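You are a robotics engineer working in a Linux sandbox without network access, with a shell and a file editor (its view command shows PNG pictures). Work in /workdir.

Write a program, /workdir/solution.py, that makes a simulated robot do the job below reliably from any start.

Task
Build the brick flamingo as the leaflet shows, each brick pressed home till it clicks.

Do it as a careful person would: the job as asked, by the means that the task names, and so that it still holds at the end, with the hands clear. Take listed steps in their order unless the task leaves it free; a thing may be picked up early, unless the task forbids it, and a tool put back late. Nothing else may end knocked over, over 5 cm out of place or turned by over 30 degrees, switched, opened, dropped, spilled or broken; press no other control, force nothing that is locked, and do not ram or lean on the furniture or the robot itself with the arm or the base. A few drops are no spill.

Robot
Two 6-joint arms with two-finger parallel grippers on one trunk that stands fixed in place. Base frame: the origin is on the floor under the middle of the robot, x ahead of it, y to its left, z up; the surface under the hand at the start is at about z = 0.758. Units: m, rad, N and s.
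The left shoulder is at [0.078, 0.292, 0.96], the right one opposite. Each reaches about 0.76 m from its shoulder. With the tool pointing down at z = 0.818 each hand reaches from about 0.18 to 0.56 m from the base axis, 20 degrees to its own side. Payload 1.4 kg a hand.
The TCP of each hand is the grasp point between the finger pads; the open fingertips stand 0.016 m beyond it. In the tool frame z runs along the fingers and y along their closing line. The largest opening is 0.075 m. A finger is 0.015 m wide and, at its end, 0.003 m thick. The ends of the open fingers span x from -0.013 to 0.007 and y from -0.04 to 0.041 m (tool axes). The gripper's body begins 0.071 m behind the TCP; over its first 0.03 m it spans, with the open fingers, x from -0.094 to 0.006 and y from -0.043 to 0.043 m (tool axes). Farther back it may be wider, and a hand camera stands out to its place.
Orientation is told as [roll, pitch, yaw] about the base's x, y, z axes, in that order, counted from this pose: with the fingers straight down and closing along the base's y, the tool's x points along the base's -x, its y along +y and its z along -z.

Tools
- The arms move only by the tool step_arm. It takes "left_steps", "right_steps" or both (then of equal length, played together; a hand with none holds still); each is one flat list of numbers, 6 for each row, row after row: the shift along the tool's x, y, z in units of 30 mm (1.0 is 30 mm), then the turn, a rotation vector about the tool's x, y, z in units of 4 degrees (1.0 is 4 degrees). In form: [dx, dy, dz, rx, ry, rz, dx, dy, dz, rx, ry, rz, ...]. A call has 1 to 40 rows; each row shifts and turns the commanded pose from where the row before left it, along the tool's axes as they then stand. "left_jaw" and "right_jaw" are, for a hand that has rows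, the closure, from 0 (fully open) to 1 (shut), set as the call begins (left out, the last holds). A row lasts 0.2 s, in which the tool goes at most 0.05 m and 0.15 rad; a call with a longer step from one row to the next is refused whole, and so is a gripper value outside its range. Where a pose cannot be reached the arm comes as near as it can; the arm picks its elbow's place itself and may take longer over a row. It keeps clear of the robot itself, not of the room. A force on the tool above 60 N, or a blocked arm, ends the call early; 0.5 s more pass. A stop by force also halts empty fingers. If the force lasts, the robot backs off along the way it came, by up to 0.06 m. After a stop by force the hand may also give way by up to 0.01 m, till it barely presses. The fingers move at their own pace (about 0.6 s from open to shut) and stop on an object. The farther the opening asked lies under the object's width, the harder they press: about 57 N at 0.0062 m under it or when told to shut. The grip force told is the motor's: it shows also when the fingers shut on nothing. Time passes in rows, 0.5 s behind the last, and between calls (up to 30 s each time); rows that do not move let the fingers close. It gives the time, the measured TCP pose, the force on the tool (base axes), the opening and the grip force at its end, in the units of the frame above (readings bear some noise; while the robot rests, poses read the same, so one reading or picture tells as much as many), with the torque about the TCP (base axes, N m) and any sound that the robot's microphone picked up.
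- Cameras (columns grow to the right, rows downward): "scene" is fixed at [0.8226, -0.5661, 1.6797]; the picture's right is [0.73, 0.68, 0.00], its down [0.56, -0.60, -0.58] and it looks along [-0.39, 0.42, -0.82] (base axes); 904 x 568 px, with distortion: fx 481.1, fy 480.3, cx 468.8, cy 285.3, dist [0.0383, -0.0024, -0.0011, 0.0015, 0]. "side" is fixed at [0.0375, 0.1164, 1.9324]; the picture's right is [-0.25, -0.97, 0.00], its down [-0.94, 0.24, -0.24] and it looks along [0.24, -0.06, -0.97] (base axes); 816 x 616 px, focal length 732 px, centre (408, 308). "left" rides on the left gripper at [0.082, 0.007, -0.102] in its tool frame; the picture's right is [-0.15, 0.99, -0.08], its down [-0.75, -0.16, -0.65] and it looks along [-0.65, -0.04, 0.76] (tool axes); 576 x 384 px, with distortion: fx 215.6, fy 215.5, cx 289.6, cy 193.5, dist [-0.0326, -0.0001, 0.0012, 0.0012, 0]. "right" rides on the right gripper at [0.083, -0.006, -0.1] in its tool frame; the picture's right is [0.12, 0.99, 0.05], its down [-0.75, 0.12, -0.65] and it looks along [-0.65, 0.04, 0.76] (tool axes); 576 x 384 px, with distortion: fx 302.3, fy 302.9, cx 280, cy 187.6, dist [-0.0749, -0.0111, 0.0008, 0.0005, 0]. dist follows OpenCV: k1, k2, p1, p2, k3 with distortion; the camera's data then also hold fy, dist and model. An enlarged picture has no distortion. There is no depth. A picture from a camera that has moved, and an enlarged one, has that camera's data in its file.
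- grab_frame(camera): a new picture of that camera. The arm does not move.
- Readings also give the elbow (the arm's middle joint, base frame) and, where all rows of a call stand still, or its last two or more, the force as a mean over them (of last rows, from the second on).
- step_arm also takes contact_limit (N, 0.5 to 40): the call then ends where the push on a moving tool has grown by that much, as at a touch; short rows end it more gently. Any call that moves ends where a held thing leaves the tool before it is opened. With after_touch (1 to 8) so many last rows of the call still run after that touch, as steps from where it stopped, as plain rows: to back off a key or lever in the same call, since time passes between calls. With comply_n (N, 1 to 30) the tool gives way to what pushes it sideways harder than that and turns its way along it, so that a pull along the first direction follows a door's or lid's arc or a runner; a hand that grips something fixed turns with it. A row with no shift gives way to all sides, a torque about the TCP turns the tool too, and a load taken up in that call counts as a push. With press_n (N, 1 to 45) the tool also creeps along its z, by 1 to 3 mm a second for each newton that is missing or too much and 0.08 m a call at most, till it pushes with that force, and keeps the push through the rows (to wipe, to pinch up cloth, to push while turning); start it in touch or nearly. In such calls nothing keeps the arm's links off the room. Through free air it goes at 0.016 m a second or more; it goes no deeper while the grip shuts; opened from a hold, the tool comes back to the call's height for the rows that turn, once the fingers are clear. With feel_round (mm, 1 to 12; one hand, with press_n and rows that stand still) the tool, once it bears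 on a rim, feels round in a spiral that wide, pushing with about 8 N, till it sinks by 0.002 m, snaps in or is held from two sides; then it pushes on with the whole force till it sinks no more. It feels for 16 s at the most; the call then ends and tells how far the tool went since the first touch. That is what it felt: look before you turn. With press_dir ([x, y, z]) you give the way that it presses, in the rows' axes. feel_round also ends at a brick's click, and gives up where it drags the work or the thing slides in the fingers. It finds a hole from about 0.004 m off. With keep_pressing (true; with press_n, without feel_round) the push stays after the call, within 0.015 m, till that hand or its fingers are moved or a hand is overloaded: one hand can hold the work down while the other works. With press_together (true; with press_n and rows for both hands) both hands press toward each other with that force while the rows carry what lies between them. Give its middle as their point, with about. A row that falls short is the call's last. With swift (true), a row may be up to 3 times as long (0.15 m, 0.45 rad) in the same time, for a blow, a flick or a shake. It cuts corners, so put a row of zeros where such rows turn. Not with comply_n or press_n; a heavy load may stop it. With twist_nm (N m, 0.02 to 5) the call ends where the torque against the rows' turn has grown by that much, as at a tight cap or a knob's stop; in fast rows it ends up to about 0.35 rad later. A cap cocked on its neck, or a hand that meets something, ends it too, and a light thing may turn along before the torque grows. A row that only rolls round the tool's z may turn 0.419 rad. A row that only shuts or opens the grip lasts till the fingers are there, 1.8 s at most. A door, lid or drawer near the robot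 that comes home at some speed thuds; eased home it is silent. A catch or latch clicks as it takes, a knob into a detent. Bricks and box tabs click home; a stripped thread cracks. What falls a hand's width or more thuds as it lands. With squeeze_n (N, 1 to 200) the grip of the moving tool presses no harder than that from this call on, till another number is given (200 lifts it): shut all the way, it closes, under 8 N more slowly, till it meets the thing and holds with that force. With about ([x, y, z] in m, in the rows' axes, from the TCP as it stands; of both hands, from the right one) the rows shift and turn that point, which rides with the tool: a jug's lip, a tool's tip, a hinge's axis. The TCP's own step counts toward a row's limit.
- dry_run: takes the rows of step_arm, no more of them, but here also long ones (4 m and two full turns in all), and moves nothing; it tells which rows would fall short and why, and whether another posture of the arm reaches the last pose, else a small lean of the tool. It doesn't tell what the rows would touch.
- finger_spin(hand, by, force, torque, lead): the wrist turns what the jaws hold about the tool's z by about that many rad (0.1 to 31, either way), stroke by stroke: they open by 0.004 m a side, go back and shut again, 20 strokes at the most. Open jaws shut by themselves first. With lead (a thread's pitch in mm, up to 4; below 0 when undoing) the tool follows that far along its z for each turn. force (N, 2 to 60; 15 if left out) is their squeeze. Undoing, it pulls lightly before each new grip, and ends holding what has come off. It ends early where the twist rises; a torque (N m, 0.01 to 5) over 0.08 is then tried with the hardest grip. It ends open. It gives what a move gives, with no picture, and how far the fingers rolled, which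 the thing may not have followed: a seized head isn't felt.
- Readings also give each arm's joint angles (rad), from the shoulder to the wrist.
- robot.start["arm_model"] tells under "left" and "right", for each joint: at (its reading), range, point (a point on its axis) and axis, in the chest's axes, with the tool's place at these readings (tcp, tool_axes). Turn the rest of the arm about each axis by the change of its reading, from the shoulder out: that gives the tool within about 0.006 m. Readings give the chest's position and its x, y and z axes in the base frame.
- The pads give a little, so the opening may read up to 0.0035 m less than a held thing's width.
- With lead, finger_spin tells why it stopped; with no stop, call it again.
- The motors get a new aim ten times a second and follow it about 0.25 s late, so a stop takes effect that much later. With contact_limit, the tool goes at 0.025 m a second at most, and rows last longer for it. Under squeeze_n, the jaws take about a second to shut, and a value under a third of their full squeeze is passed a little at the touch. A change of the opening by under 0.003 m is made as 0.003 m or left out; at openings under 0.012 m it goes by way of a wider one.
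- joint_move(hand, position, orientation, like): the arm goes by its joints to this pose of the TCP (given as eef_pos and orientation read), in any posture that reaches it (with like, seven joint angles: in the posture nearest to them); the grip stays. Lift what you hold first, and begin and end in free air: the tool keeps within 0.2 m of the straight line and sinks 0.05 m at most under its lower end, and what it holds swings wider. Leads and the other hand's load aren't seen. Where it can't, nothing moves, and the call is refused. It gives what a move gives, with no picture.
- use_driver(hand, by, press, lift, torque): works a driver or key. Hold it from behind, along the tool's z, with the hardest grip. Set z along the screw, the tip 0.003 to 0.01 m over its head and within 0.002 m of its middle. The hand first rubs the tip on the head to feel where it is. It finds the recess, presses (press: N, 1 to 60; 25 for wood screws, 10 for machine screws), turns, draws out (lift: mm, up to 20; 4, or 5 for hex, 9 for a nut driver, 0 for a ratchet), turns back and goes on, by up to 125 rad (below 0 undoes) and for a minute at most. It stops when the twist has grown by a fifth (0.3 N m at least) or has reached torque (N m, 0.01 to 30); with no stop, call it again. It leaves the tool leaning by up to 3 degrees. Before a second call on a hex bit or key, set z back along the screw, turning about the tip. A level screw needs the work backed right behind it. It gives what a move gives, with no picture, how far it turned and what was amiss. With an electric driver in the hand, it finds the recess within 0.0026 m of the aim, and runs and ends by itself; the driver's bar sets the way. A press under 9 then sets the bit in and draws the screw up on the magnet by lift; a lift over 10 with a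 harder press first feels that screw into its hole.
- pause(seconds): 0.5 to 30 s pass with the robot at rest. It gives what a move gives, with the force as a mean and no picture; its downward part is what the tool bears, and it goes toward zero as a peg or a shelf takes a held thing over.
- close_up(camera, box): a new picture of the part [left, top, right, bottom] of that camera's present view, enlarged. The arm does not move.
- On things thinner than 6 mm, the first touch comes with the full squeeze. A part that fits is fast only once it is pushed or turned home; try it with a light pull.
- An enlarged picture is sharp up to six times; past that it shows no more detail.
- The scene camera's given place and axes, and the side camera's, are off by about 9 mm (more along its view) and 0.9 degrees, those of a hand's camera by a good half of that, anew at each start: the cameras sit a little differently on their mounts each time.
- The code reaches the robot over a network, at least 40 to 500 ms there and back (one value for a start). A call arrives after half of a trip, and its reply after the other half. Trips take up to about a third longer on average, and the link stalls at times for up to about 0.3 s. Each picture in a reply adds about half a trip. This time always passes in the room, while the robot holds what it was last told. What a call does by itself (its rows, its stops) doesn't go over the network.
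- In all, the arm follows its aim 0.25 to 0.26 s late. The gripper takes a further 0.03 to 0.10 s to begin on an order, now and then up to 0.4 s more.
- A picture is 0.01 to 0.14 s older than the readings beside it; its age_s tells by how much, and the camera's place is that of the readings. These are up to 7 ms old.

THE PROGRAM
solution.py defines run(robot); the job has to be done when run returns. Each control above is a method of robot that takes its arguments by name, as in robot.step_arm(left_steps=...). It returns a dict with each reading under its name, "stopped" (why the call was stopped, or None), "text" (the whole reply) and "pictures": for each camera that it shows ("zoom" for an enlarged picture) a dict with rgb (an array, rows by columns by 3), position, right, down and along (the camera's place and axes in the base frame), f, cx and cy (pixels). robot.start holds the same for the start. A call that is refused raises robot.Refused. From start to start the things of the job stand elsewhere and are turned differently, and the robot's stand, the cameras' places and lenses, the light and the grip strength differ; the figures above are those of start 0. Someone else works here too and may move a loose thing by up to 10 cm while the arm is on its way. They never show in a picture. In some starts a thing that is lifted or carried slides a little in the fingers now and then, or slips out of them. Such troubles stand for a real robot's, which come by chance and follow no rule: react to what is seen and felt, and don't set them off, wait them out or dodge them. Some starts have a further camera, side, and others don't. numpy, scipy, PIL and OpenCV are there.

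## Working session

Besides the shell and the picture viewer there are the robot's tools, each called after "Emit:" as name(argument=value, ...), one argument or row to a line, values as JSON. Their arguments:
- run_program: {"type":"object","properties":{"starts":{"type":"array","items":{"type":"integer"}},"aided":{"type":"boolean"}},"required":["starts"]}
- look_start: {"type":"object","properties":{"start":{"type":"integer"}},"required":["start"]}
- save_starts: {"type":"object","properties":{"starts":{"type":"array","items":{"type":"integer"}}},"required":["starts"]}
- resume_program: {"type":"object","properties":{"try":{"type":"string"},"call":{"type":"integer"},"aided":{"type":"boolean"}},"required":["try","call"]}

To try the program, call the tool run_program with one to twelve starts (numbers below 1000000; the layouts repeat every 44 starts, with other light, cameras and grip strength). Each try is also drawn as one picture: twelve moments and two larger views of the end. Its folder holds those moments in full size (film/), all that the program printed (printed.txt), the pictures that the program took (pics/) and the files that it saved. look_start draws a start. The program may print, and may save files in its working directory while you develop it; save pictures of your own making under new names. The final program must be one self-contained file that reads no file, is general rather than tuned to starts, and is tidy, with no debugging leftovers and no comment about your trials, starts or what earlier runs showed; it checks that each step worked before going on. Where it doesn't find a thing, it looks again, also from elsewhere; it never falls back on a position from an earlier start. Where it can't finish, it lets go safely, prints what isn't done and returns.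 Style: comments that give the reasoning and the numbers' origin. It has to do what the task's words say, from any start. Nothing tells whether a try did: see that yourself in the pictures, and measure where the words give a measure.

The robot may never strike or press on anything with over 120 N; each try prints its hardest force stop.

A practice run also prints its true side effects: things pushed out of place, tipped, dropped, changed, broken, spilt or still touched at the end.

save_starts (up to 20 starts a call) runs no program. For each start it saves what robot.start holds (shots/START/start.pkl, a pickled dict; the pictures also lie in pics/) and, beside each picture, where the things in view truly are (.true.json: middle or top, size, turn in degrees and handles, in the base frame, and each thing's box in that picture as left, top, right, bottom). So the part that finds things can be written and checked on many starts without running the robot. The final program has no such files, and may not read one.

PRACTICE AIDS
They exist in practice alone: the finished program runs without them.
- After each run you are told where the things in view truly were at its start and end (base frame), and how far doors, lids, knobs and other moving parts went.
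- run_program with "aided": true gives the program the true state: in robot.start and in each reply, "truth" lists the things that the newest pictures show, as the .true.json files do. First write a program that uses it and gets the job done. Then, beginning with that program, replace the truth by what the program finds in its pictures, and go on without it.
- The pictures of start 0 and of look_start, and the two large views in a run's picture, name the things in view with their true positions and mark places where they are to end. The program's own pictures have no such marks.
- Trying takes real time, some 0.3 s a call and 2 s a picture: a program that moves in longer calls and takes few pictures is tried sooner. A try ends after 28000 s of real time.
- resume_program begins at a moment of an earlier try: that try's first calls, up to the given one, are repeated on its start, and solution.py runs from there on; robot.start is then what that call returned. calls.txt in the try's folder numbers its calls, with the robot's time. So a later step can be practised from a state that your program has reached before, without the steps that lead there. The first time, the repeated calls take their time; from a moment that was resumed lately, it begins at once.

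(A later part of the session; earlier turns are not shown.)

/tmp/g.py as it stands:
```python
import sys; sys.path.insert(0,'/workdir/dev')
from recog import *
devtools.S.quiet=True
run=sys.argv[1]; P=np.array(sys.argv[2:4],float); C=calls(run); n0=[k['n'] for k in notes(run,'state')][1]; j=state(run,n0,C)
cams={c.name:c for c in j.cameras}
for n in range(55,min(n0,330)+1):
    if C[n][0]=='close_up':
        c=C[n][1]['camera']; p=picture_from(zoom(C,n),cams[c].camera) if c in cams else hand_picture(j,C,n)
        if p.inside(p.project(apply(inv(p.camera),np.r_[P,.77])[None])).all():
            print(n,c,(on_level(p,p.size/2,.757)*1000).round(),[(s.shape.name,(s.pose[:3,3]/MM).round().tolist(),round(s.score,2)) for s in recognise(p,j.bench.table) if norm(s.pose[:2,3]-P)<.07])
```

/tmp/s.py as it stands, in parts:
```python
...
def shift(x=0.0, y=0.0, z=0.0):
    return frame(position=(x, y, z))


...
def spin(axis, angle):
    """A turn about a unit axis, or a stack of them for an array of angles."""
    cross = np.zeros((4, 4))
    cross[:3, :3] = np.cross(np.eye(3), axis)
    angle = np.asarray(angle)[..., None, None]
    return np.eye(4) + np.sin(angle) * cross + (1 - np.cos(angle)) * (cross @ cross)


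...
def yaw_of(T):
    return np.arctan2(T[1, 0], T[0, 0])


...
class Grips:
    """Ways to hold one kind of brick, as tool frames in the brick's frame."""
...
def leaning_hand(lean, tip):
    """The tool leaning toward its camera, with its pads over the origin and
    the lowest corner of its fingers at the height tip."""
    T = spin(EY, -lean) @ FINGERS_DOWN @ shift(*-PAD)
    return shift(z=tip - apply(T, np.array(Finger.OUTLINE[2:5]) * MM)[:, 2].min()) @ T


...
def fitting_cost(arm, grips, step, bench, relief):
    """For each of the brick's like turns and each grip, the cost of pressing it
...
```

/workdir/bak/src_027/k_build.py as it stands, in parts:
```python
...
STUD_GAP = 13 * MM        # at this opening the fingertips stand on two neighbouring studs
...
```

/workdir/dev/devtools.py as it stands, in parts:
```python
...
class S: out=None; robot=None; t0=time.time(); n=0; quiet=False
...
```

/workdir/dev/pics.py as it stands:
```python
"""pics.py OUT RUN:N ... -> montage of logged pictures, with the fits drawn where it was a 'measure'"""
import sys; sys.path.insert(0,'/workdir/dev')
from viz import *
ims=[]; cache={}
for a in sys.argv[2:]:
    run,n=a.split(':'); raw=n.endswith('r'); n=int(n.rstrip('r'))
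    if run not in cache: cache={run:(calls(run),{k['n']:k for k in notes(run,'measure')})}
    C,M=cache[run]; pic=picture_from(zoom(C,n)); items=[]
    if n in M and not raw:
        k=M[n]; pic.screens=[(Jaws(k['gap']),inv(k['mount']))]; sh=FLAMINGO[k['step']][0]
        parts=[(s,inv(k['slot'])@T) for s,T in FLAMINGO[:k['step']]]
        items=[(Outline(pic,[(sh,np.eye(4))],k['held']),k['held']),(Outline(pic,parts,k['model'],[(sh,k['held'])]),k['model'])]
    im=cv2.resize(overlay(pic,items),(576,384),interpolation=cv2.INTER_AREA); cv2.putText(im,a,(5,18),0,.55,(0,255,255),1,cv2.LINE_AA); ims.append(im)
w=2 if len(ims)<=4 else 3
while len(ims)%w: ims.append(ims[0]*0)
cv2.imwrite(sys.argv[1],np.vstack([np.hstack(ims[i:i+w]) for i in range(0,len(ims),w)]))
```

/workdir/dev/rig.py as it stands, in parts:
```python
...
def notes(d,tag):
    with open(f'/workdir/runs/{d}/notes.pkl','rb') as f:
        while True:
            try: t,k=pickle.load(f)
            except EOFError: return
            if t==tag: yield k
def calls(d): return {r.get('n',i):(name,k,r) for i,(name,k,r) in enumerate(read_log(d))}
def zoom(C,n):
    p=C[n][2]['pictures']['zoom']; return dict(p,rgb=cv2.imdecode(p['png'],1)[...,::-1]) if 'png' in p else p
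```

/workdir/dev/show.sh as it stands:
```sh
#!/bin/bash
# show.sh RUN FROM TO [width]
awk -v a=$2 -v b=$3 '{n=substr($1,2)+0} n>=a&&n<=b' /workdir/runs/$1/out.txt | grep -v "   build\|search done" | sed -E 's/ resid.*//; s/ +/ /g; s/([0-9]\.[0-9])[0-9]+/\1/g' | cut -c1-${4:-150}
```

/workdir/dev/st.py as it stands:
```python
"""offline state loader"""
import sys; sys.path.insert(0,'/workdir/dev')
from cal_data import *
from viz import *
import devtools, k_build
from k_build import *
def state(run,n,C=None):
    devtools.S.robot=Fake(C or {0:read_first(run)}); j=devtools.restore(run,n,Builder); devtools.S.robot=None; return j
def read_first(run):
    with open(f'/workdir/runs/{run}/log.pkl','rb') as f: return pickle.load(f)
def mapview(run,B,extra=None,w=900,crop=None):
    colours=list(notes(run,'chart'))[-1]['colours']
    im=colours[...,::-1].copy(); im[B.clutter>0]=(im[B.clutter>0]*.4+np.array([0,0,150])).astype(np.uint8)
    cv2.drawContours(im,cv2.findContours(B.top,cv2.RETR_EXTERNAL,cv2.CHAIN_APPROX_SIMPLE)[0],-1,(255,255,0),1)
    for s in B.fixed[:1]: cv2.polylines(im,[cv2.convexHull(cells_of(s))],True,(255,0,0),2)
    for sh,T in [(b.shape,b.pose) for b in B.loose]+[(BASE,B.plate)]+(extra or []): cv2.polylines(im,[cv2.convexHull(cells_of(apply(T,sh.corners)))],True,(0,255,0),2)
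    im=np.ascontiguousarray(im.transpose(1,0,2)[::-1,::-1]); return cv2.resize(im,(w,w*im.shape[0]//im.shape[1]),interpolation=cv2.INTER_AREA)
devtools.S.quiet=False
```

```bash
cd /workdir && R=042_start155; python3 dev/pics.py /tmp/p.png $R:94 $R:141 $R:515 $R:519 $R:979 $R:1268 $R:1578 $R:1599 $R:920; python3 /tmp/g.py 042_start155 0.625 0.419; cat src/c_fit.py
```

```text
55 left [911. 249. 757.] []
57 left [491. 270. 757.] []
59 left [375. 579. 757.] []
61 left [697. 872. 757.] []
68 scene [343. 537. 757.] [('pink 2x6 brick', [613.0, 441.0, 758.0], 0.76)]
72 scene [511. 306. 757.] [('pink 2x6 brick', [613.0, 441.0, 759.0], 0.81)]
73 scene [417. 518. 757.] [('pink 2x6 brick', [613.0, 441.0, 758.0], 0.81)]
77 scene [679. 268. 757.] [('pink 2x6 brick', [613.0, 441.0, 758.0], 0.79)]
78 scene [520. 412. 757.] [('pink 2x6 brick', [613.0, 441.0, 758.0], 0.8)]
110 left [596. 435. 757.] []
112 left [596. 435. 757.] []
114 left [600. 450. 757.] []
116 left [599. 450. 757.] []
125 side [494. 283. 757.] []
126 side [450. 395. 757.] []
130 side [697. 284. 757.] []
131 side [654. 399. 757.] []
267 left [533. 414. 757.] []
269 left [647. 415. 757.] []
302 scene [343. 537. 757.] [('pink 2x6 brick', [613.0, 441.0, 758.0], 0.76)]
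306 scene [511. 306. 757.] [('pink 2x6 brick', [613.0, 441.0, 759.0], 0.81)]
307 scene [417. 518. 757.] [('pink 2x6 brick', [613.0, 441.0, 758.0], 0.81)]
311 scene [679. 268. 757.] [('pink 2x6 brick', [613.0, 441.0, 758.0], 0.79)]
312 scene [520. 412. 757.] [('pink 2x6 brick', [613.0, 441.0, 758.0], 0.8)]
330 left [604. 412. 757.] []
from b_shapes import *


# ----------------------------------------------------------------------------
# Pictures, and fitting shapes to their edges
# ----------------------------------------------------------------------------

def told_frame(data):
    """A camera's frame as its data give it: x right, y down, z along the view."""
    axes = np.array([data["right"], data["down"], data["along"]], float).T
    return frame(Rotation.from_matrix(axes).as_matrix(), data["position"])


def picture_from(data, camera=None, screens=()):
    centre = data["cx"] - 0.5, data["cy"] - 0.5        # counted from the first pixel's middle
    return Picture(data["rgb"], data["f"], centre, told_frame(data) if camera is None else camera, screens)


class Picture:
    """An undistorted picture."""

    def __init__(self, rgb, f, centre, camera, screens=()):
        self.rgb = np.asarray(rgb, np.float32)
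        self.size = np.array(self.rgb.shape[1::-1])
        self.f, self.centre = f, np.asarray(centre, float)
        self.camera = camera                  # best known frame of the camera in the room
        self.screens = list(screens)          # (solid, frame in the camera) of what rides in front
        self.cache = {}
        # Where the picture is burnt out no edge can show, so its absence counts for little.
        self.legible = np.float32(np.where(self.smooth(0.8).min(2) > 243, 0.2, 1))

    def project(self, points):
        return points[..., :2] / np.maximum(points[..., 2:], 1e-3) * self.f + self.centre

    def rays(self, pixels):
        xy = (np.asarray(pixels, float) - self.centre) / self.f
        return np.concatenate([xy, np.ones_like(xy[..., :1])], -1)

    def inside(self, pixels, margin=2):
        return ((pixels >= margin) & (pixels <= self.size - 1 - margin)).all(-1)

    def smooth(self, sigma):
        if sigma not in self.cache:
            self.cache[sigma] = cv2.GaussianBlur(self.rgb, (0, 0), sigma)
        return self.cache[sigma]

    def faint(self, brightness):
        """The colour change per pixel at which an edge begins to count."""
        return 1.2 + 0.012 * brightness

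    def directions(self, spread):
        """Edge direction at each pixel as (cos, sin) of twice its angle, so that
        light-to-dark equals dark-to-light; near zero where there is no edge."""
        key = ("directions", spread)
        if key not in self.cache:
            image = self.smooth(0.8)
            gx, gy = (cv2.Scharr(image, -1, *d, scale=1 / 32) for d in ((1, 0), (0, 1)))
            xx, yy, xy = (gx * gx).sum(2), (gy * gy).sum(2), (gx * gy).sum(2)
            power = xx + yy
            scale = 0.6 * power + 0.4 * cv2.GaussianBlur(power, (0, 0), 1.5)
            scale += (1.5 * self.faint(image.mean(2))) ** 2
            field = np.dstack([(xx - yy) / scale, 2 * xy / scale])
            self.cache[key] = cv2.GaussianBlur(field, (0, 0), spread) if spread else field
        return self.cache[key]


def sample(image, pixels):
    """Image values at an (n, m, 2) array of pixel positions."""
    return cv2.remap(image, np.asarray(pixels, np.float32), None, cv2.INTER_LINEAR,
                     borderMode=cv2.BORDER_REPLICATE)


class Outline:
    """The visible edges of a rigid group of bricks.

    parts: (shape, frame in the group) pairs; pose: the group in the camera
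    frame; screens: (solid, frame in the camera) pairs that may stand in front.
    """

    def __init__(self, picture, parts, pose, screens=(), most=2500):
        self.picture = picture
        eye, found = inv(pose)[:3, 3], []
        for index, (shape, T) in enumerate(parts):
            points, tangents, on_stud = shape.edges(apply(inv(T), eye))
            found.append((apply(T, points), tangents @ T[:3, :3].T, on_stud,
                          np.full(len(points), index)))
        points, tangents, on_stud, part = (np.concatenate(column) for column in zip(*found))
        keep = np.flatnonzero(picture.inside(picture.project(apply(pose, points))))
        others = [(solid, inv(pose) @ T) for solid, T in [*screens, *picture.screens]]
        for solid, T in others + (list(parts) if len(parts) > 1 else []):
            keep = keep[~solid.hides(apply(inv(T), points[keep]), apply(inv(T), eye))]
        self.share = len(keep) / max(len(points), 1)
        if len(keep) > most:
            keep = keep[np.linspace(0, len(keep) - 1, most).astype(int)]
        self.points, self.tangents = points[keep], tangents[keep]
        self.on_stud, self.part = on_stud[keep], part[keep]

    def __len__(self):
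        return len(self.points)

    def draw(self, pose):
        """Pixels, edge normals, and weights that discount foreshortened edges."""
        X, t = apply(pose, self.points), self.tangents @ pose[:3, :3].T
        along = t[:, :2] - X[:, :2] / X[:, 2:] * t[:, 2:]
        weight = np.minimum(np.linalg.norm(along, axis=1), 1)
        return self.picture.project(X), unit(along)[:, ::-1] * [1, -1], weight

    def agreement(self, pose, offsets=((0, 0),), spread=0):
        """How well each point's edge direction matches the picture's, from -1
        to 1, for each pixel offset; and the points' weights."""
        pixels, normals, weight = self.draw(pose)
        field = sample(self.picture.directions(spread), pixels[:, None] + np.asarray(offsets))
        nx, ny = normals[:, :1], normals[:, 1:]
        return field[..., 0] * (nx * nx - ny * ny) + field[..., 1] * 2 * nx * ny, weight

    def score(self, pose, chosen=slice(None)):
        """Mean agreement: about 0 by chance, above 0.4 for a good fit."""
        if len(self.points[chosen]) < 10:
            return 0.0
        match, weight = self.agreement(pose)
        weight *= sample(self.picture.legible, [self.draw(pose)[0]])[0]
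        return float(weight[chosen] @ match[chosen, 0] / weight[chosen].sum())

    def slide(self, pose, radius, step=2.0):
        """The best (score, pose) among shifts across the view within radius (m)."""
        if len(self) < 10:
            return 0.0, pose
        middle = apply(pose, self.points.mean(0))
        reach = max(radius * self.picture.f / middle[2], step)
        grid = np.arange(-int(reach / step), int(reach / step) + 1) * step
        offsets = np.stack(np.meshgrid(grid, grid), -1).reshape(-1, 2)
        offsets = offsets[np.hypot(*offsets.T) <= reach + step / 2]
        match, weight = self.agreement(pose, offsets, step / 2)
        scores = weight @ match / weight.sum()
        best = int(scores.argmax())
        return float(scores[best]), shift(*offsets[best] * middle[2] / self.picture.f) @ pose

    def nearby_edges(self, pixels, normals, reach):
        """Offsets along each normal at which the picture has an edge, with
        their strengths between 0 and 1."""
        steps = np.arange(-reach - 2, reach + 3, dtype=float)
        line = pixels[:, None] + steps[:, None] * normals[:, None]
        side = normals[:, None, ::-1] * [1.2, -1.2]
        image = self.picture.smooth(0.7)
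        left, middle, right = (sample(image, line + k * side) for k in (-1, 0, 1))
        profile = (left + middle + right) / 3
        slope = np.linalg.norm(profile[:, 2:] - profile[:, :-2], axis=2) / 2
        before, here, after = slope[:, :-2], slope[:, 1:-1], slope[:, 2:]
        crosswise = np.linalg.norm(right - left, axis=2)[:, 2:-2] / 2.4
        faint = self.picture.faint(profile[:, 2:-2].mean(2))
        strength = here ** 2 / (here ** 2 + 3 * crosswise ** 2 + (1.5 * faint) ** 2)
        strength *= ((here > before) & (here >= after)) * strength
        strength *= np.sqrt(here / (here.max(1, keepdims=True) + 1e-6))
        fraction = (before - after) / (2 * np.minimum(before - 2 * here + after, -1e-6))
        return steps[2:-2] + np.clip(fraction, -0.5, 0.5), strength


def belief(*spreads):
    """Information matrix for standard deviations of a frame's six freedoms."""
    return np.diag(1 / np.square(np.hstack([np.broadcast_to(s, 3) for s in spreads])))


class Fit:
    """Refines the pose of a group of bricks until its edges lie on the picture's.

    prior is a (pose, information) pair in the group's own axes. Each round
    looks for edges near the drawn ones and narrows how far they may be off.
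    """

    def __init__(self, picture, parts, pose, screens=(), prior=None, blur=3.0):
        expected, trust = prior or (pose, belief(20 * MM, 10 * DEG))
        self.pose, self.outline = pose, Outline(picture, parts, pose, screens)
        for count, width in enumerate(np.geomspace(blur, 0.7, 5)):
            if count == 3:
                self.outline = Outline(picture, parts, self.pose, screens)
            if len(self.outline) < 20:
                break
            self.improve(width, expected, trust)
        self.score = self.outline.score(self.pose)
        # Summed over the edges, so that a whole brick beats a part of itself.
        self.evidence = (self.score - 0.4) * len(self.outline)

    def improve(self, width, expected, trust):
        outline = self.outline
        pixels, normals, weight = outline.draw(self.pose)
        offsets, strength = outline.nearby_edges(pixels, normals, int(2 * width + 2))
        X = apply(self.pose, outline.points)
        push = np.c_[normals, -(normals * X[:, :2]).sum(1) / X[:, 2]] * outline.picture.f / X[:, 2:]
        push = push @ self.pose[:3, :3]
        J = np.c_[push, np.cross(outline.points, push)]
        # Neighbouring points share their errors (bevels, shadows), so each
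        # counts as if it were uncertain by a pixel plus 0.3 mm.
        weight = weight / (1 + width ** 2 / 2 + (0.3 * MM * outline.picture.f / X[:, 2]) ** 2)
        to_prior, step = to_twist(inv(self.pose) @ expected), np.zeros(6)
        for _ in range(6):
            chance = strength * np.exp(-0.5 * ((offsets - (J @ step)[:, None]) / width) ** 2)
            chance /= chance.sum(1, keepdims=True) + 0.15
            information = J.T @ (J * (weight * chance.sum(1))[:, None])
            pull = J.T @ (weight * (chance * offsets).sum(1))
            step = np.linalg.solve(information + trust, pull + trust @ to_prior)
        self.pose = self.pose @ from_twist(step)
```

View /tmp/p.png

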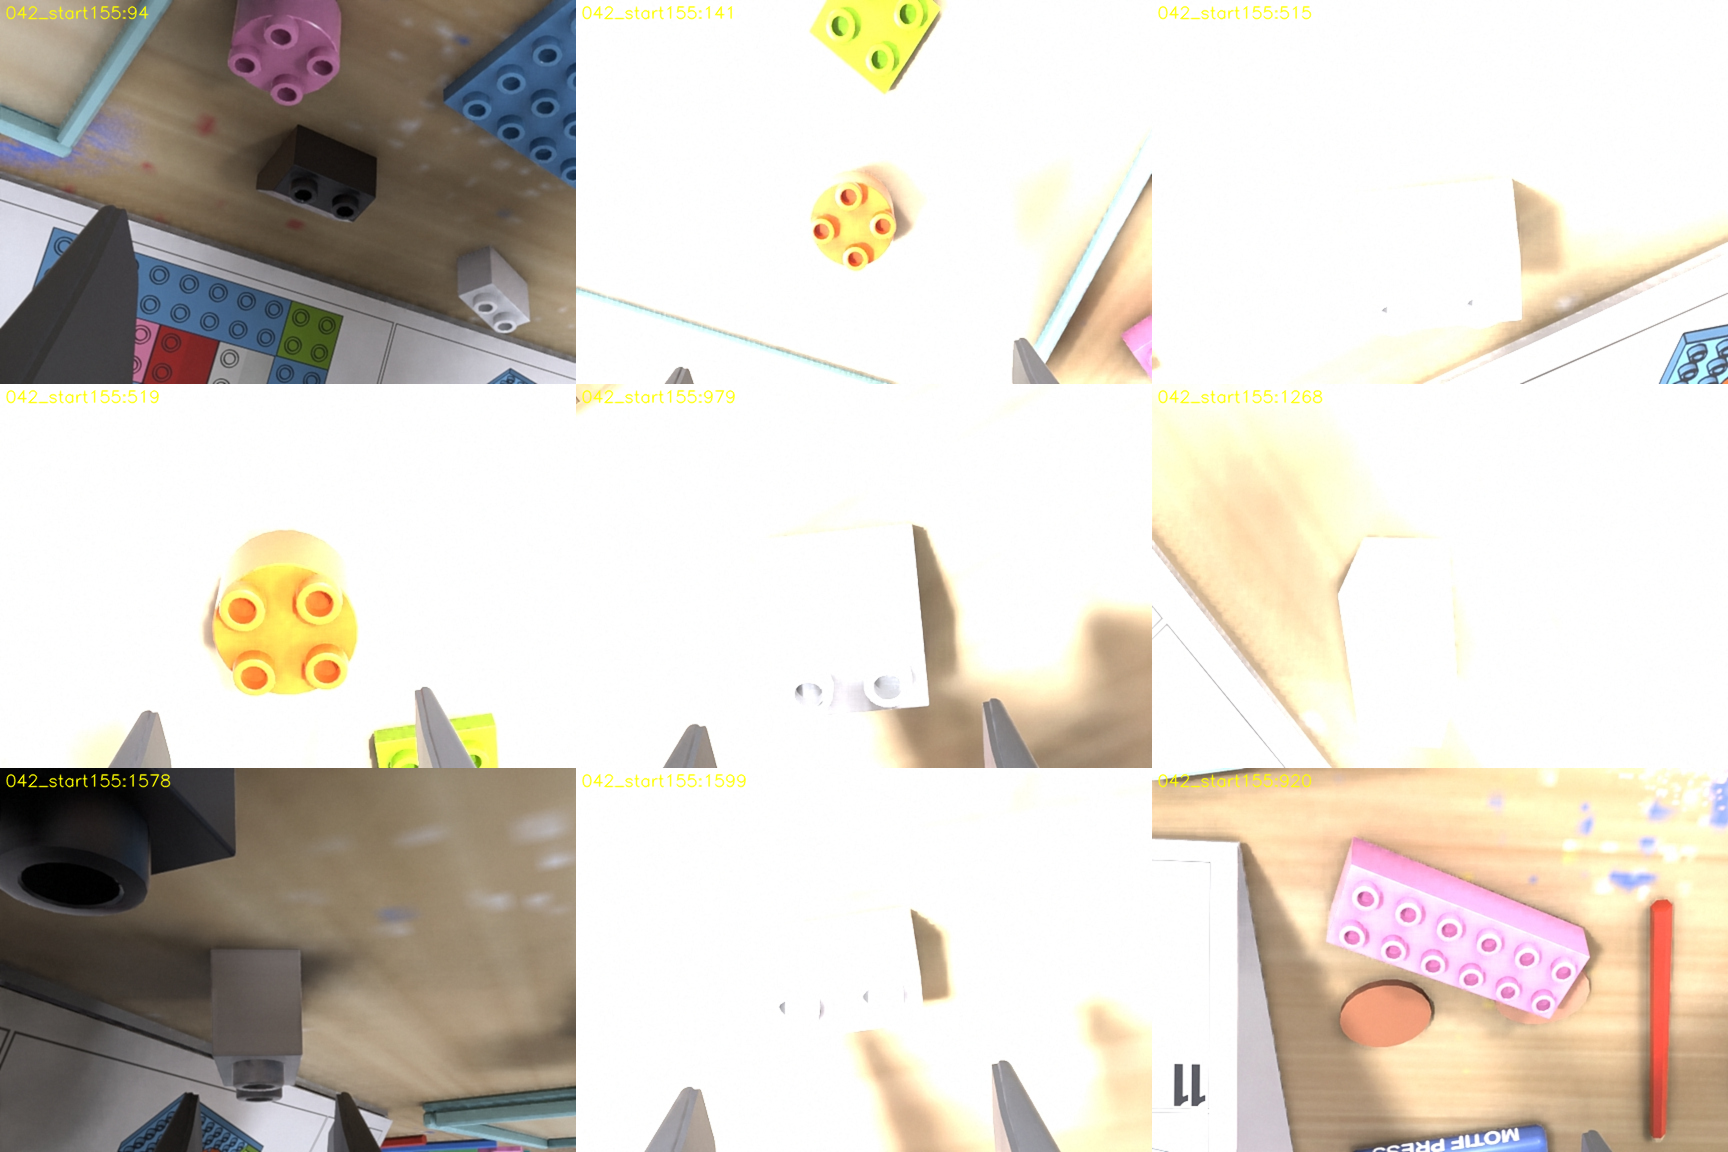

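```bash
cd /workdir && ls runs | wc -l; df -h /workdir | tail -1; ls runs/042_start155/pics | head -5; ls runs/042_start155/pics | wc -l; cat > /tmp/b.py <<'E'
import sys,glob,os; sys.path.insert(0,'/workdir/dev')
from viz import *
for d in sorted(glob.glob('/workdir/runs/03[69]*')+glob.glob('/workdir/runs/04[12]*')):
    run=os.path.basename(d)
    try: C=calls(run)
    except Exception as e: continue
    out={'left':[],'right':[]}
    ns=[n for n in C if n and C[n][0]=='close_up' and C[n][1]['camera'] in out]
    for n in ns[::4]:
        try: out[C[n][1]['camera']].append((zoom(C,n)['rgb'][::4,::4].min(2)>243).mean())
        except Exception: pass
    print(run,{k:np.percentile(v,[50,90]).round(2).tolist() for k,v in out.items() if v and np.percentile(v,90)>.03},flush=True)
E
timeout 550 python3 /tmp/b.py | grep -v "{}"
```

```text
146
/dev/vda        252G   29G   54G  35% /
000_left.json
000_left.png
000_right.json
000_right.png
000_scene.json
2066
036_start47 {'left': [0.02, 0.11]}
039_start117 {'left': [0.0, 0.03], 'right': [0.0, 0.04]}
039_start120 {'left': [0.01, 0.06]}
041_start142 {'left': [0.01, 0.14], 'right': [0.0, 0.05]}
042_start146 {'right': [0.0, 0.07]}
042_start148 {'left': [0.0, 0.04]}
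042_start150 {'left': [0.0, 0.04]}
042_start152 {'right': [0.0, 0.03]}
042_start153 {'right': [0.0, 0.04]}
042_start155 {'left': [0.56, 0.78]}
```

```bash
cd /workdir && python3 - <<'E'
import sys; sys.path.insert(0,'/workdir/dev')
from viz import *
C=calls('042_start155')
ims=[cv2.imread('runs/042_start155/pics/000_left.png')]
ns=[n for n in C if n and C[n][0]=='close_up' and C[n][1]['camera']=='left']
for n in [3,55,57,59,61,63,65,1002]:
    n=min(ns,key=lambda m:abs(m-n)); im=cv2.resize(np.ascontiguousarray(zoom(C,n)['rgb'][...,::-1]),(576,384)); cv2.putText(im,str(n),(5,18),0,.6,(0,0,255),2); ims.append(im)
cv2.imwrite('/tmp/p.png',cv2.resize(np.vstack([np.hstack(ims[i:i+3]) for i in (0,3,6)]),None,fx=.75,fy=.75,interpolation=cv2.INTER_AREA))
E
dev/show.sh 042_start147 735 760 150; dev/show.sh 042_start147 0 735 150 | grep -a "HEARD\|push\|BUILT\|click"| paste -sd' '
```

```text
#735 left [0.1 -1.8 0.7 -0.6 -0.0 -0.0]
#735 BUILT 15
#737 -- state, built 15 t 2103 cpu 94.1
#737 firm up False 14 15
#741 top seen 0.8 1 [0.8 1.1 0.7 -1.1 0.6 0.2]
#743 top settled 15 right 0.9 20 [0.6 0.7 1.0 0.0 -0.0 -0.0]
#744 top press 26 0 [0.1 0.5 0.8 -0.2 -0.4 -0.1]
#745 INTERRUPTED the top of the red slope is out of reach
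#749 top seen 0.8 3 [3.9 -2.3 0.8 -0.0 -0.6 0.1]
#753 top settled 7 right 0.1 10 [0.3 -0.6 -1.2 0.0 -0.1 -0.0]
#754 top press 26 0 [2.9 1.0 2.2 -0.7 0.5 -0.0]
#759 top seen 0.9 1 [-1.8 -3.8 -0.5 0.4 0.0 -0.4]
#142 press 26 click #147 BUILT 1 #170 press 12 click #175 BUILT 2 #196 press 12 click #201 BUILT 3 #249 press 12 click #254 BUILT 4 #298 press 12 click #303 BUILT 5 #371 HEARD pop, click #371 push again #372 press 26 click #377 BUILT 6 #404 press 40 click #409 BUILT 7 #436 press 26 click #441 BUILT 8 #462 press 12 click #467 BUILT 9 #473 HEARD pop, pop #500 HEARD click, click, pop #500 press 12 click #505 BUILT 10 #537 press 12 click #542 BUILT 11 #563 HEARD pop, click, pop #563 push again #564 HEARD click, click, pop, click #564 press 12 click #576 HEARD pop #578 HEARD click, click #578 press 12 click #583 BUILT 12 #641 press 26 click #646 BUILT 13 #699 press 12 click #704 BUILT 14 #730 press 26 click #735 BUILT 15
```

View /tmp/p.png

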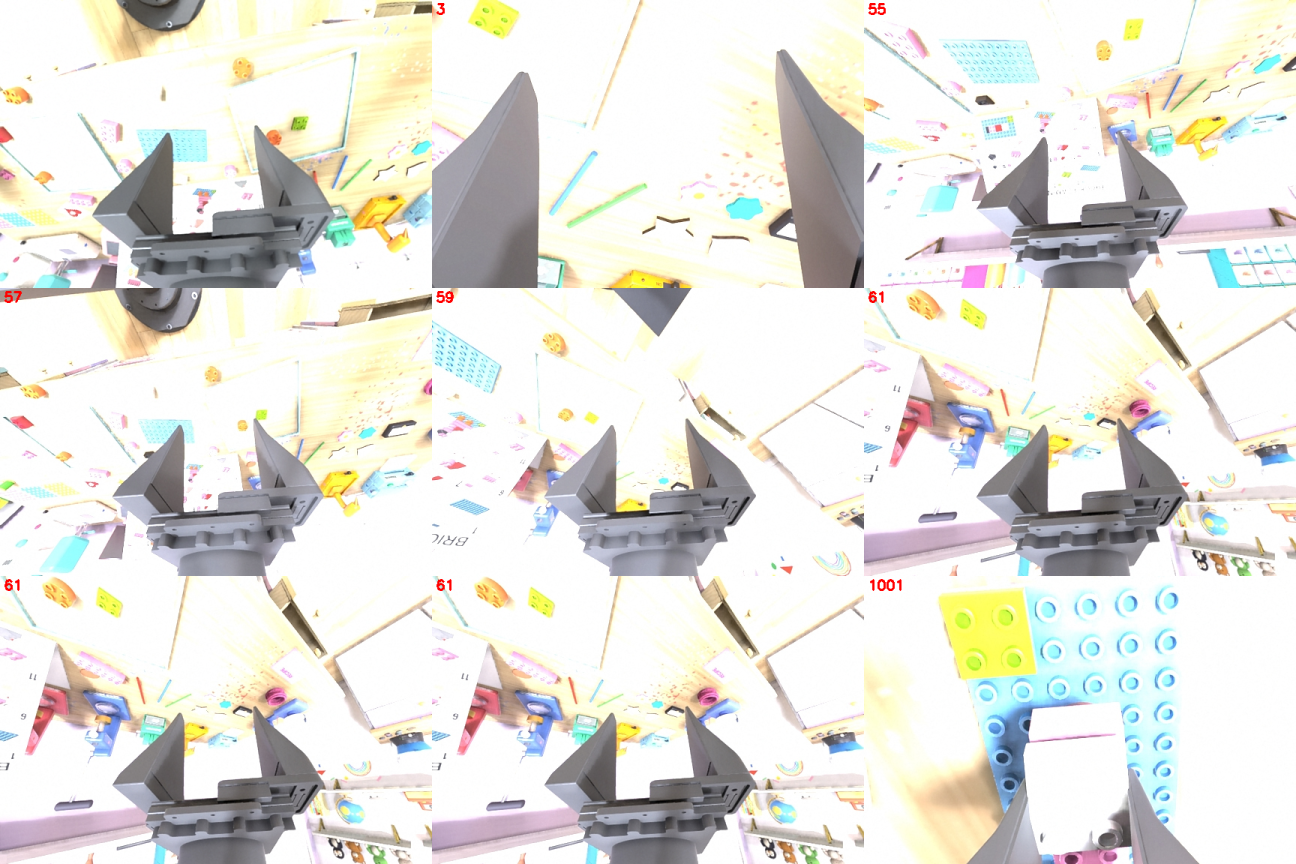

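```bash
cd /workdir && dev/show.sh 042_start147 467 505 150 | grep -v "hover\|gently"; dev/show.sh 042_start147 552 583 150 | grep -v "hover\|gently"; R=042_start147; python3 dev/pics.py /tmp/p.png $R:467 $R:469 $R:471 $R:484 2>&1 | tail -1; sed -n 468,486p runs/042_start147/calls.txt | paste -sd' '
```

```text
#467 left [-0.1 -0.8 0.6 -0.9 -0.0 0.1]
#467 BUILT 9
#467 -- state, built 9 t 1213 cpu 57.4
#467 plan (2.7)
#467 pick right red slope [289 -442 762] lean [10] twist 0 pad [-3.0 0.0 21] [-0.6 0.2 0.7 -1.2 -0.0 -0.0]
#469 again red slope 0.7 True [0.9 0.6 1.4] 0.9 ((red slope 112)) 119
#471 down 0.9 [0.3 1.6 -0.5] [-2.3 0.0 2.7]
#472 settled [0.4 0.1 0.8]
#473 HEARD pop, pop
#476 hold 0.9 [1.1 -0.3 -0.4 -1.0 -0.0 0.5] 30.4
#476 deliver [1.8] inf
#478 attach right red slope [0.4 0.8 -0.5 -0.3 0.1 0.9] lean 9.9
#480 hold 0.9 [0.1 0.1 -0.1 0.1 -0.1 0.0] 30.4
#481 measure 0.9 0.7 off [7.8 3.5 26 -0.2 0.3 -0.4] slip [0.2 -0.1 -0.0] place [0.5 -2.3 2.1 -0.1] F 1.5
#483 measure 0.8 0.7 off [3.7 1.1 8.8 -0.1 1.1 -0.8] slip [-0.0 -0.0 -0.0] place [-0.7 0.5 -2.1 -0.0] F -1.4
#485 measure 0.8 0.7 off [1.1 -1.7 15 -0.8 -0.5 -0.0] slip [0.0 0.0 -0.0] place [0.1 0.1 -0.3 0.0] F 0.3
#486 landed
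#487 measure 0.7 0.7 off [0.1 -1.7 3.7 -0.0 -0.0 -0.1] slip [0.0 0.0 0.0] place [-0.7 0.0 -0.4 -0.0] F 2.5
#489 measure 0.9 0.7 off [6.3 -4.0 31 -0.5 0.3 -0.9] slip [-0.4 0.1 0.5] place [5.1 -0.2 2.1 0.4] F -2
#491 measure 0.8 0.7 off [0.5 -1.7 13 -1.0 -0.0 -0.4] slip [0.0 0.0 -0.0] place [-4.7 0.1 -1.5 -0.3] F 1.7
#493 measure 0.7 0.7 off [0.5 -2.1 12 -1.0 -0.3 -0.0] slip [0.0 0.0 -0.0] place [0.1 0.1 -0.1 -0.1] F 1.4
#495 measure 0.7 0.7 off [1.2 1.6 3.9 -0.0 0.0 0.1] slip [0.0 0.0 0.0] place [-0.3 -0.4 0.8 -0.0] F 4.1
#497 measure 0.7 0.7 off [0.5 -0.3 7.5 -0.3 -0.3 0.1] slip [0.0 0.0 -0.0] place [0.4 0.2 -0.3 0.0] F 1.1
#498 landed
#499 measure 0.7 0.7 off [0.2 -0.1 3.3 0.0 -0.1 0.1] slip [0.0 0.0 -0.0] place [-0.6 0.6 -0.6 -0.0] F 0.9
#500 HEARD click, click, pop
#500 press 12 click
#501 measure 0.7 0.7 off [0.2 -0.1 -0.1 0.6 0.2 0.0] slip [-0.0 -0.0 -0.0] place [0.2 -0.2 0.2 0.0] F -1
#505 left [-2.6 0.6 1.3 -0.6 0.2 0.1]
#505 BUILT 10
#505 -- state, built 10 t 1344 cpu 62.6
#505 plan (1.3)
#505 pick right pink round brick [606 -563 774] lean [0.0] twist 0 pad [0.0 0.0 16] [-0.4 1.1 -0.7 -0.6 -0.1 -1.8]
#553 attach right pink 2x3 brick [0.3 0.6 -0.3 -0.4 0.3 1.0] lean 20.3
#555 hold 0.7 [-0.2 0.1 -0.1 0.2 0.1 -0.0] 30.7
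#556 measure 0.7 0.7 off [-1.6 -0.7 32 0.3 0.1 -0.1] slip [-0.2 -0.0 0.1] place [-0.6 1.7 0.7 -0.3] F 2.1
#558 measure 0.7 0.7 off [-0.5 2.2 14 0.0 -0.5 -0.5] slip [0.0 -0.0 0.0] place [0.0 -0.0 -0.6 -0.0] F -1.6
#560 measure 0.7 0.7 off [-0.6 0.3 11 0.3 0.2 0.0] slip [0.0 -0.0 0.0] place [0.4 -0.1 -0.5 0.1] F -0.5
#561 landed
#562 measure 0.7 0.7 off [0.0 -0.8 4.1 -0.1 -0.1 -0.0] slip [-0.0 0.0 0.0] place [-0.4 -0.4 -0.9 0.0] F 2.3
#563 HEARD pop, click, pop
#563 push again
#564 HEARD click, click, pop, click
#564 press 12 click
#565 measure 0.7 0.7 off [-0.4 -0.3 4.2 -0.2 -0.3 -0.2] slip [-0.0 0.0 -0.0] place [0.5 0.7 0.5 0.0] F 1.1
#566 press 26 
#567 measure 0.7 0.7 off [-0.8 0.3 4.2 -0.1 -0.2 -0.2] slip [0.0 -0.0 0.0] place [-0.3 0.2 0.1 -0.0] F 1.1
#569 measure 0.7 0.7 off [-1.3 2.7 31 0.3 0.3 -0.2] slip [0.0 0.0 -0.0] place [-1.7 0.0 0.2 0.2] F -3.6
#571 measure 0.7 0.7 off [-1.1 -1.1 12 0.7 0.3 -0.0] slip [0.0 -0.0 0.0] place [2.1 0.0 -0.1 -0.2] F 1
#573 measure 0.7 0.7 off [1.0 0.8 6.3 0.3 -0.3 0.0] slip [0.0 -0.0 0.0] place [-0.1 0.1 -0.0 0.0] F 2.7
#575 measure 0.7 0.7 off [-1.1 0.8 8.8 0.5 0.1 0.1] slip [-0.0 0.0 0.0] place [-0.4 0.1 0.8 -0.0] F 1.9
#576 HEARD pop
#576 landed
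#577 measure 0.7 0.7 off [-0.7 0.4 3.5 0.0 -0.0 0.0] slip [-0.0 0.0 0.0] place [0.1 -0.1 -1.1 0.1] F 3.8
#578 HEARD click, click
#578 press 12 click
#579 measure 0.7 0.7 off [0.1 0.4 -0.1 -0.7 -0.2 -0.1] slip [-0.0 0.0 0.0] place [-0.4 -0.1 0.6 0.0] F 1.5
#583 left [-1.0 -1.6 0.2 -0.6 0.1 0.1]
#583 BUILT 12
#583 -- state, built 12 t 1636 cpu 74.1
#583 plan (2)
#583 pick right white 1x2 brick [364 56 766] lean [10] twist 0 pad [0.0 0.0 18] [0.8 0.8 -0.2 -0.7 0.1 0.5]
KeyError: 'zoom'
468 941.4 s step_arm 469 941.8 s close_up 470 944.7 s step_arm 471 945.1 s close_up 472 946.5 s step_arm 473 948.5 s step_arm 474 949.8 s step_arm 475 951.7 s step_arm 476 952.1 s close_up 477 956.1 s step_arm 478 956.6 s close_up 479 960.4 s step_arm 480 960.9 s close_up 481 961.6 s close_up 482 968.2 s step_arm 483 968.6 s close_up 484 976.6 s step_arm 485 977.0 s close_up 486 979.7 s step_arm
```

```bash
cd /workdir && cat > /tmp/c.py <<'E'
import sys; sys.path.insert(0,'/workdir/dev')
from st import *
import glob,os
devtools.S.quiet=True
for d in sorted(glob.glob('runs/04[12]*')):
    run=os.path.basename(d)
    n=[k['n'] for k in notes(run,'state')][-1]
    j=state(run,n); B=j.bench; B.built=FLAMINGO; B.tried=[]; B.loose=[]
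    step=10; shape=FLAMINGO[step][0]; along=shape.studs.centres[0,0]
    relief=B.relief(parts=B.built[:step]+B.built[step+1:])
    out=[]
    for tw in ((0,),(0,-20,20),(0,-20,20,-40,40)):
        frames=[shift(along) @ spin(EZ, (heading+t) * DEG) @ shift(aside * MM) @ leaning_hand(lean * DEG, shape.studs.top + 3 * MM)
              for heading in (0,180) for t in tw for lean in range(-30, 31, 10) for aside in (0, 3, 6)]
        g=Grips(shape,frames,STUD_GAP)
        out.append(min(fitting_cost(arm,g,step,B,relief)[0].min() for arm in j.arms))
    print(run,B.plate[:2,3].round(2),round(yaw_of(B.plate)/DEG),np.round(out,1))
E
python3 /tmp/c.py; dev/show.sh 042_start151 669 780 150 | grep -v "gently" | head -90
```

```text
041_start134 [ 0.47 -0.13] -83 [0.6 0.6 0.6]
041_start135 [0.46 0.11] 147 [inf inf inf]
041_start136 [0.48 0.19] 93 [0.5 0.5 0.5]
041_start137 [0.45 0.05] 113 [3.1 3.1 3.1]
041_start138 [0.46 0.03] 106 [1.1 1.1 1.1]
041_start139 [0.45 0.05] 89 [inf inf inf]
041_start140 [0.44 0.02] -80 [inf inf inf]
041_start141 [0.41 0.06] 86 [0.6 0.6 0.6]
#669 hold 1.0 [5.6 -1.8 1.7 -8.0 -1.1 -0.0] 31
#669 deliver [inf] 6.5
#669 put left black slope [390 396 755] 180
#671 hold 0.9 [0.0 0.0 -0.0 0.2 0.0 0.0] 31
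#672 landed [-5.6 -1.1 3.0 -0.2 1.4 0.0]
#676 left brick 0.9 [-0.1 -0.0 1.0 -0.5 -2.7 -0.3]
#676 -- state, built 13 t 1636 cpu 98.4
#676 plan (1.3)
#676 pick left black slope [398 397 760] lean [0.0] twist 0 pad [-3.0 0.0 16] [0.2 0.6 0.1 -0.8 -0.0 -0.2]
#678 again black slope 0.6 True [-0.8 -0.2 -0.5] 1.2 ((black slope 124)) 124
#680 down 0.8 [-0.4 0.1 0.4] [0.7 0.2 -2.3]
#684 settled [0.7 -0.5 -1.3]
#688 hold 0.8 [3.2 0.2 2.8 0.4 -1.3 -0.7] 30.8
#688 deliver [3.2] inf
#690 attach left black slope [-0.5 0.4 -0.0 -0.4 -0.0 -0.8] lean 1.4
#692 hold 0.8 [-0.0 0.0 -0.1 0.1 -0.4 0.0] 30.6
#693 measure 0.8 0.7 off [11 -0.7 29 -0.0 -0.5 0.8] slip [0.0 -0.0 -0.2] place [0.6 1.5 -0.1 -0.0] F 2
#695 measure 0.8 0.8 off [5.5 0.2 8.4 0.8 -0.3 -0.8] slip [0.0 -0.0 0.0] place [-0.3 0.9 -0.7 0.0] F 0.2
#695 hover 0 miss 6.2 [5.8 1.0 4.1 1.3 -0.8 -0.9]
#697 measure 0.8 0.7 off [0.4 2.0 7.0 -0.0 0.1 0.0] slip [-0.0 0.0 0.0] place [-0.1 -0.2 0.0 -0.0] F -1.7
#697 hover 1 miss 2.7 [0.5 2.6 4.2 0.2 -0.2 -0.0]
#699 measure 0.8 0.8 off [-0.2 -1.9 8.8 -0.6 0.7 0.1] slip [0.0 -0.0 0.0] place [-0.7 0.1 -0.1 -0.1] F 0.6
#699 hover 2 miss 1.2 [0.1 -1.1 4.2 -0.0 0.2 0.0]
#701 measure 0.8 0.8 off [-0.1 -2.1 11 -0.8 0.7 0.4] slip [0.0 -0.0 0.0] place [-0.9 0.0 0.0 -0.0] F 1
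#701 hover 3 miss 1.2 [0.4 -1.0 4.2 0.1 -0.0 0.3]
#703 measure 0.8 0.8 off [2.2 -0.7 7.6 -0.2 0.2 -0.2] slip [-0.0 0.0 0.0] place [-0.0 -0.3 -0.2 -0.0] F 0.8
#703 hover 4 miss 2.5 [2.4 -0.0 4.2 0.2 -0.1 -0.2]
#705 measure 0.8 0.8 off [-0.2 -1.5 8.0 -0.7 0.5 0.4] slip [0.0 -0.0 0.0] place [-1.0 0.4 0.2 0.0] F 2.3
#705 hover 5 miss 0.9 [-0.0 -0.8 4.1 -0.2 0.1 0.3]
#706 landed
#707 measure 0.8 0.8 off [0.4 0.0 4.1 0.0 -0.2 0.2] slip [0.0 0.0 0.0] place [-0.4 0.0 -0.4 0.0] F 1.8
#708 press 12 
#709 measure 0.8 0.8 off [0.4 0.0 4.0 0.1 -0.3 0.2] slip [-0.0 0.0 0.0] place [-0.0 -0.0 0.2 0.0] F 3.3
#710 press 26 
#711 measure 0.8 0.8 off [0.3 0.1 3.9 0.0 -0.0 0.1] slip [0.0 -0.0 0.0] place [0.3 -0.2 -0.0 0.0] F 4.3
#713 measure 0.8 0.8 off [8.0 -1.4 28 -0.7 0.6 0.2] slip [0.0 0.1 0.2] place [1.8 -1.2 0.9 0.1] F -2.3
#715 measure 0.7 0.7 off [0.0 0.6 7.3 -0.8 0.5 0.6] slip [0.0 -0.0 0.0] place [-2.2 1.2 -0.9 -0.2] F -0.5
#715 hover 0 miss 2.2 [0.4 1.2 4.2 -0.4 0.1 0.6]
#717 measure 0.8 0.7 off [-0.1 -2.5 6.4 -0.7 0.6 0.4] slip [-0.0 0.0 0.0] place [-0.2 0.4 0.2 -0.0] F 0.1
#717 hover 1 miss 1.9 [0.1 -2.0 4.2 -0.4 0.3 0.4]
#719 measure 0.8 0.8 off [0.0 -2.5 6.9 -0.5 0.5 0.3] slip [0.0 -0.0 0.0] place [-0.5 -0.1 -0.1 -0.0] F 0.2
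#719 hover 2 miss 1.9 [0.3 -1.9 4.1 -0.1 0.2 0.2]
#721 measure 0.8 0.7 off [0.0 -0.2 7.8 -0.3 0.2 0.0] slip [0.0 -0.0 0.0] place [-1.0 -0.5 0.0 -0.1] F -0.1
#721 hover 3 miss 1.4 [0.4 0.4 4.1 0.1 -0.1 0.0]
#723 measure 0.7 0.8 off [1.7 0.3 4.5 0.0 -0.1 0.1] slip [0.0 -0.0 -0.0] place [-0.2 0.3 0.2 0.0] F -0.4
#723 hover 4 miss 2.5 [1.7 0.6 4.2 0.1 -0.2 0.1]
#725 measure 0.8 0.8 off [-0.0 0.7 8.5 -0.7 0.6 0.4] slip [-0.0 0.0 0.0] place [-2.6 -0.3 -0.1 -0.2] F -1.6
#725 hover 5 miss 2.4 [0.4 1.5 4.1 -0.1 0.1 0.3]
#727 measure 0.8 0.8 off [0.0 -3.1 9.5 -0.8 0.8 0.0] slip [-0.0 -0.0 0.0] place [-1.2 0.0 0.2 -0.0] F -0.5
#727 hover 6 miss 2.1 [0.6 -2.1 4.2 -0.1 0.2 0.0]
#729 measure 0.8 0.8 off [0.0 -1.9 7.8 -0.7 0.7 0.0] slip [-0.0 0.0 0.0] place [-1.0 0.1 -0.2 -0.0] F 2.8
#729 hover 7 miss 1.3 [0.4 -1.2 4.2 -0.3 0.3 -0.0]
#731 measure 0.7 0.7 off [0.1 -1.3 8.1 -0.5 0.3 -0.0] slip [-0.0 -0.0 0.0] place [-0.2 -0.0 0.1 -0.0] F 0.4
#731 hover 8 miss 1.2 [0.5 -0.6 4.2 -0.0 -0.1 -0.0]
#732 landed
#733 measure 0.8 0.8 off [0.3 0.0 3.9 0.1 -0.1 -0.0] slip [0.0 -0.0 0.0] place [0.2 -0.0 -0.3 -0.0] F 2.8
#734 press 12 
#735 measure 0.8 0.8 off [0.4 0.0 3.9 0.0 -0.1 -0.0] slip [0.0 -0.0 0.0] place [-0.2 -0.0 0.0 -0.0] F 3.7
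#736 press 26 
#737 measure 0.8 0.8 off [0.4 0.1 3.8 0.0 -0.0 -0.0] slip [-0.0 0.0 0.0] place [0.1 0.0 0.3 0.0] F 4.9
#739 measure 0.8 0.8 off [6.8 2.1 25 0.1 0.6 -0.3] slip [-0.0 0.0 0.2] place [2.2 -1.6 0.6 -0.2] F -1.2
#741 measure 0.8 0.7 off [0.8 0.0 6.6 0.2 0.3 0.4] slip [0.0 -0.0 0.0] place [-2.3 1.6 -0.6 -0.2] F -0.4
#741 hover 0 miss 2.2 [1.1 0.5 4.2 0.6 0.0 0.4]
#743 measure 0.8 0.7 off [-0.1 0.6 6.0 0.1 0.2 0.3] slip [-0.0 0.0 0.0] place [-0.4 -0.3 0.0 -0.1] F 0.9
#743 hover 1 miss 2.0 [0.1 1.1 4.1 0.3 0.0 0.2]
#745 measure 0.8 0.7 off [0.1 -1.0 9.2 -0.6 0.5 -0.0] slip [0.0 -0.0 0.0] place [-1.0 -0.1 -0.1 -0.1] F 0.8
#745 hover 2 miss 1.3 [0.7 -0.1 4.1 -0.0 -0.0 -0.0]
#747 measure 0.8 0.8 off [-0.0 -2.1 7.1 -0.4 0.3 0.1] slip [0.0 -0.0 0.0] place [0.2 0.1 -0.0 0.0] F 1.2
#747 hover 3 miss 1.1 [0.3 -1.5 4.1 -0.0 0.0 0.0]
#749 measure 0.7 0.7 off [-0.1 -1.0 7.3 -0.4 0.5 0.3] slip [-0.0 0.0 0.0] place [-1.6 -0.0 0.0 -0.1] F 1
#749 hover 4 miss 0.9 [0.2 -0.4 4.2 -0.0 0.1 0.3]
#750 landed
#751 measure 0.7 0.8 off [0.4 -0.0 4.5 -0.0 0.1 0.3] slip [0.0 -0.0 0.0] place [0.1 -0.2 -0.1 -0.0] F 2.4
#752 press 12 
#753 measure 0.8 0.8 off [0.4 0.1 4.3 -0.0 0.1 0.3] slip [-0.0 0.0 0.0] place [-0.1 0.0 0.1 -0.0] F 5.7
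#754 press 26 
#755 measure 0.8 0.8 off [0.4 0.2 4.1 0.0 0.3 0.2] slip [0.0 -0.0 0.0] place [-0.1 0.0 -0.2 0.0] F 5.4
#757 measure 0.8 0.8 off [7.3 1.4 24 -0.5 0.8 0.3] slip [-0.0 -0.0 0.1] place [2.5 -1.1 1.3 -0.2] F -2
#759 measure 0.7 0.8 off [0.1 -1.6 5.6 -0.3 0.5 0.8] slip [0.0 -0.0 0.0] place [-2.0 1.3 -1.0 -0.3] F -1.8
#759 hover 0 miss 1.2 [0.1 -1.2 4.2 -0.1 0.3 0.8]
#761 measure 0.8 0.7 off [0.0 -2.8 8.2 -0.7 0.4 0.2] slip [-0.0 0.0 0.0] place [-0.6 0.2 -0.0 -0.0] F 1.4
#761 hover 1 miss 1.7 [0.3 -2.0 4.2 -0.2 0.0 0.1]
#763 measure 0.8 0.7 off [-0.0 0.2 6.9 -0.3 0.2 0.4] slip [-0.0 0.0 0.0] place [0.0 -0.3 0.1 0.0] F -1.1
#763 hover 2 miss 1.8 [0.1 0.8 4.1 0.0 -0.0 0.4]
#765 measure 0.8 0.7 off [0.8 -1.0 8.4 -0.3 0.6 0.1] slip [0.0 0.0 0.0] place [-0.8 -0.1 -0.3 -0.1] F -0.3
#765 hover 3 miss 1.8 [1.1 -0.3 4.2 0.2 0.1 0.1]
#767 measure 0.7 0.7 off [-0.0 -2.9 7.3 -0.6 0.5 0.2] slip [0.0 -0.0 0.0] place [-1.6 0.4 0.3 -0.1] F 0.3
#767 hover 4 miss 1.9 [0.2 -2.2 4.1 -0.1 0.2 0.2]
#769 measure 0.7 0.7 off [0.1 0.4 7.1 -0.1 0.2 -0.0] slip [-0.0 0.0 0.0] place [-0.1 -0.2 -0.0 -0.0] F -0.3
#769 hover 5 miss 2 [0.3 1.0 4.1 0.2 -0.1 -0.1]Traceback (most recent call last):
  File "/tmp/c.py", line 16, in <module>
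    out.append(min(fitting_cost(arm,g,step,B,relief)[0].min() for arm in j.arms))
               ~~~^^^^^^^^^^^^^^^^^^^^^^^^^^^^^^^^^^^^^^^^^^^^^^^^^^^^^^^^^^^^^^
  File "/tmp/c.py", line 16, in <genexpr>
    out.append(min(fitting_cost(arm,g,step,B,relief)[0].min() for arm in j.arms))
                   ~~~~~~~~~~~~^^^^^^^^^^^^^^^^^^^^^
  File "/workdir/src/h_plan.py", line 151, in fitting_cost
    poses = (bench.plate @ slots)[:, None] @ grips.frames
             ~~~~~~~~~~~~^~~~~~~
ValueError: matmul: Input operand 0 does not have enough dimensions (has 0, gufunc core with signature (n?,k),(k,m?)->(n?,m?) requires 1)
```

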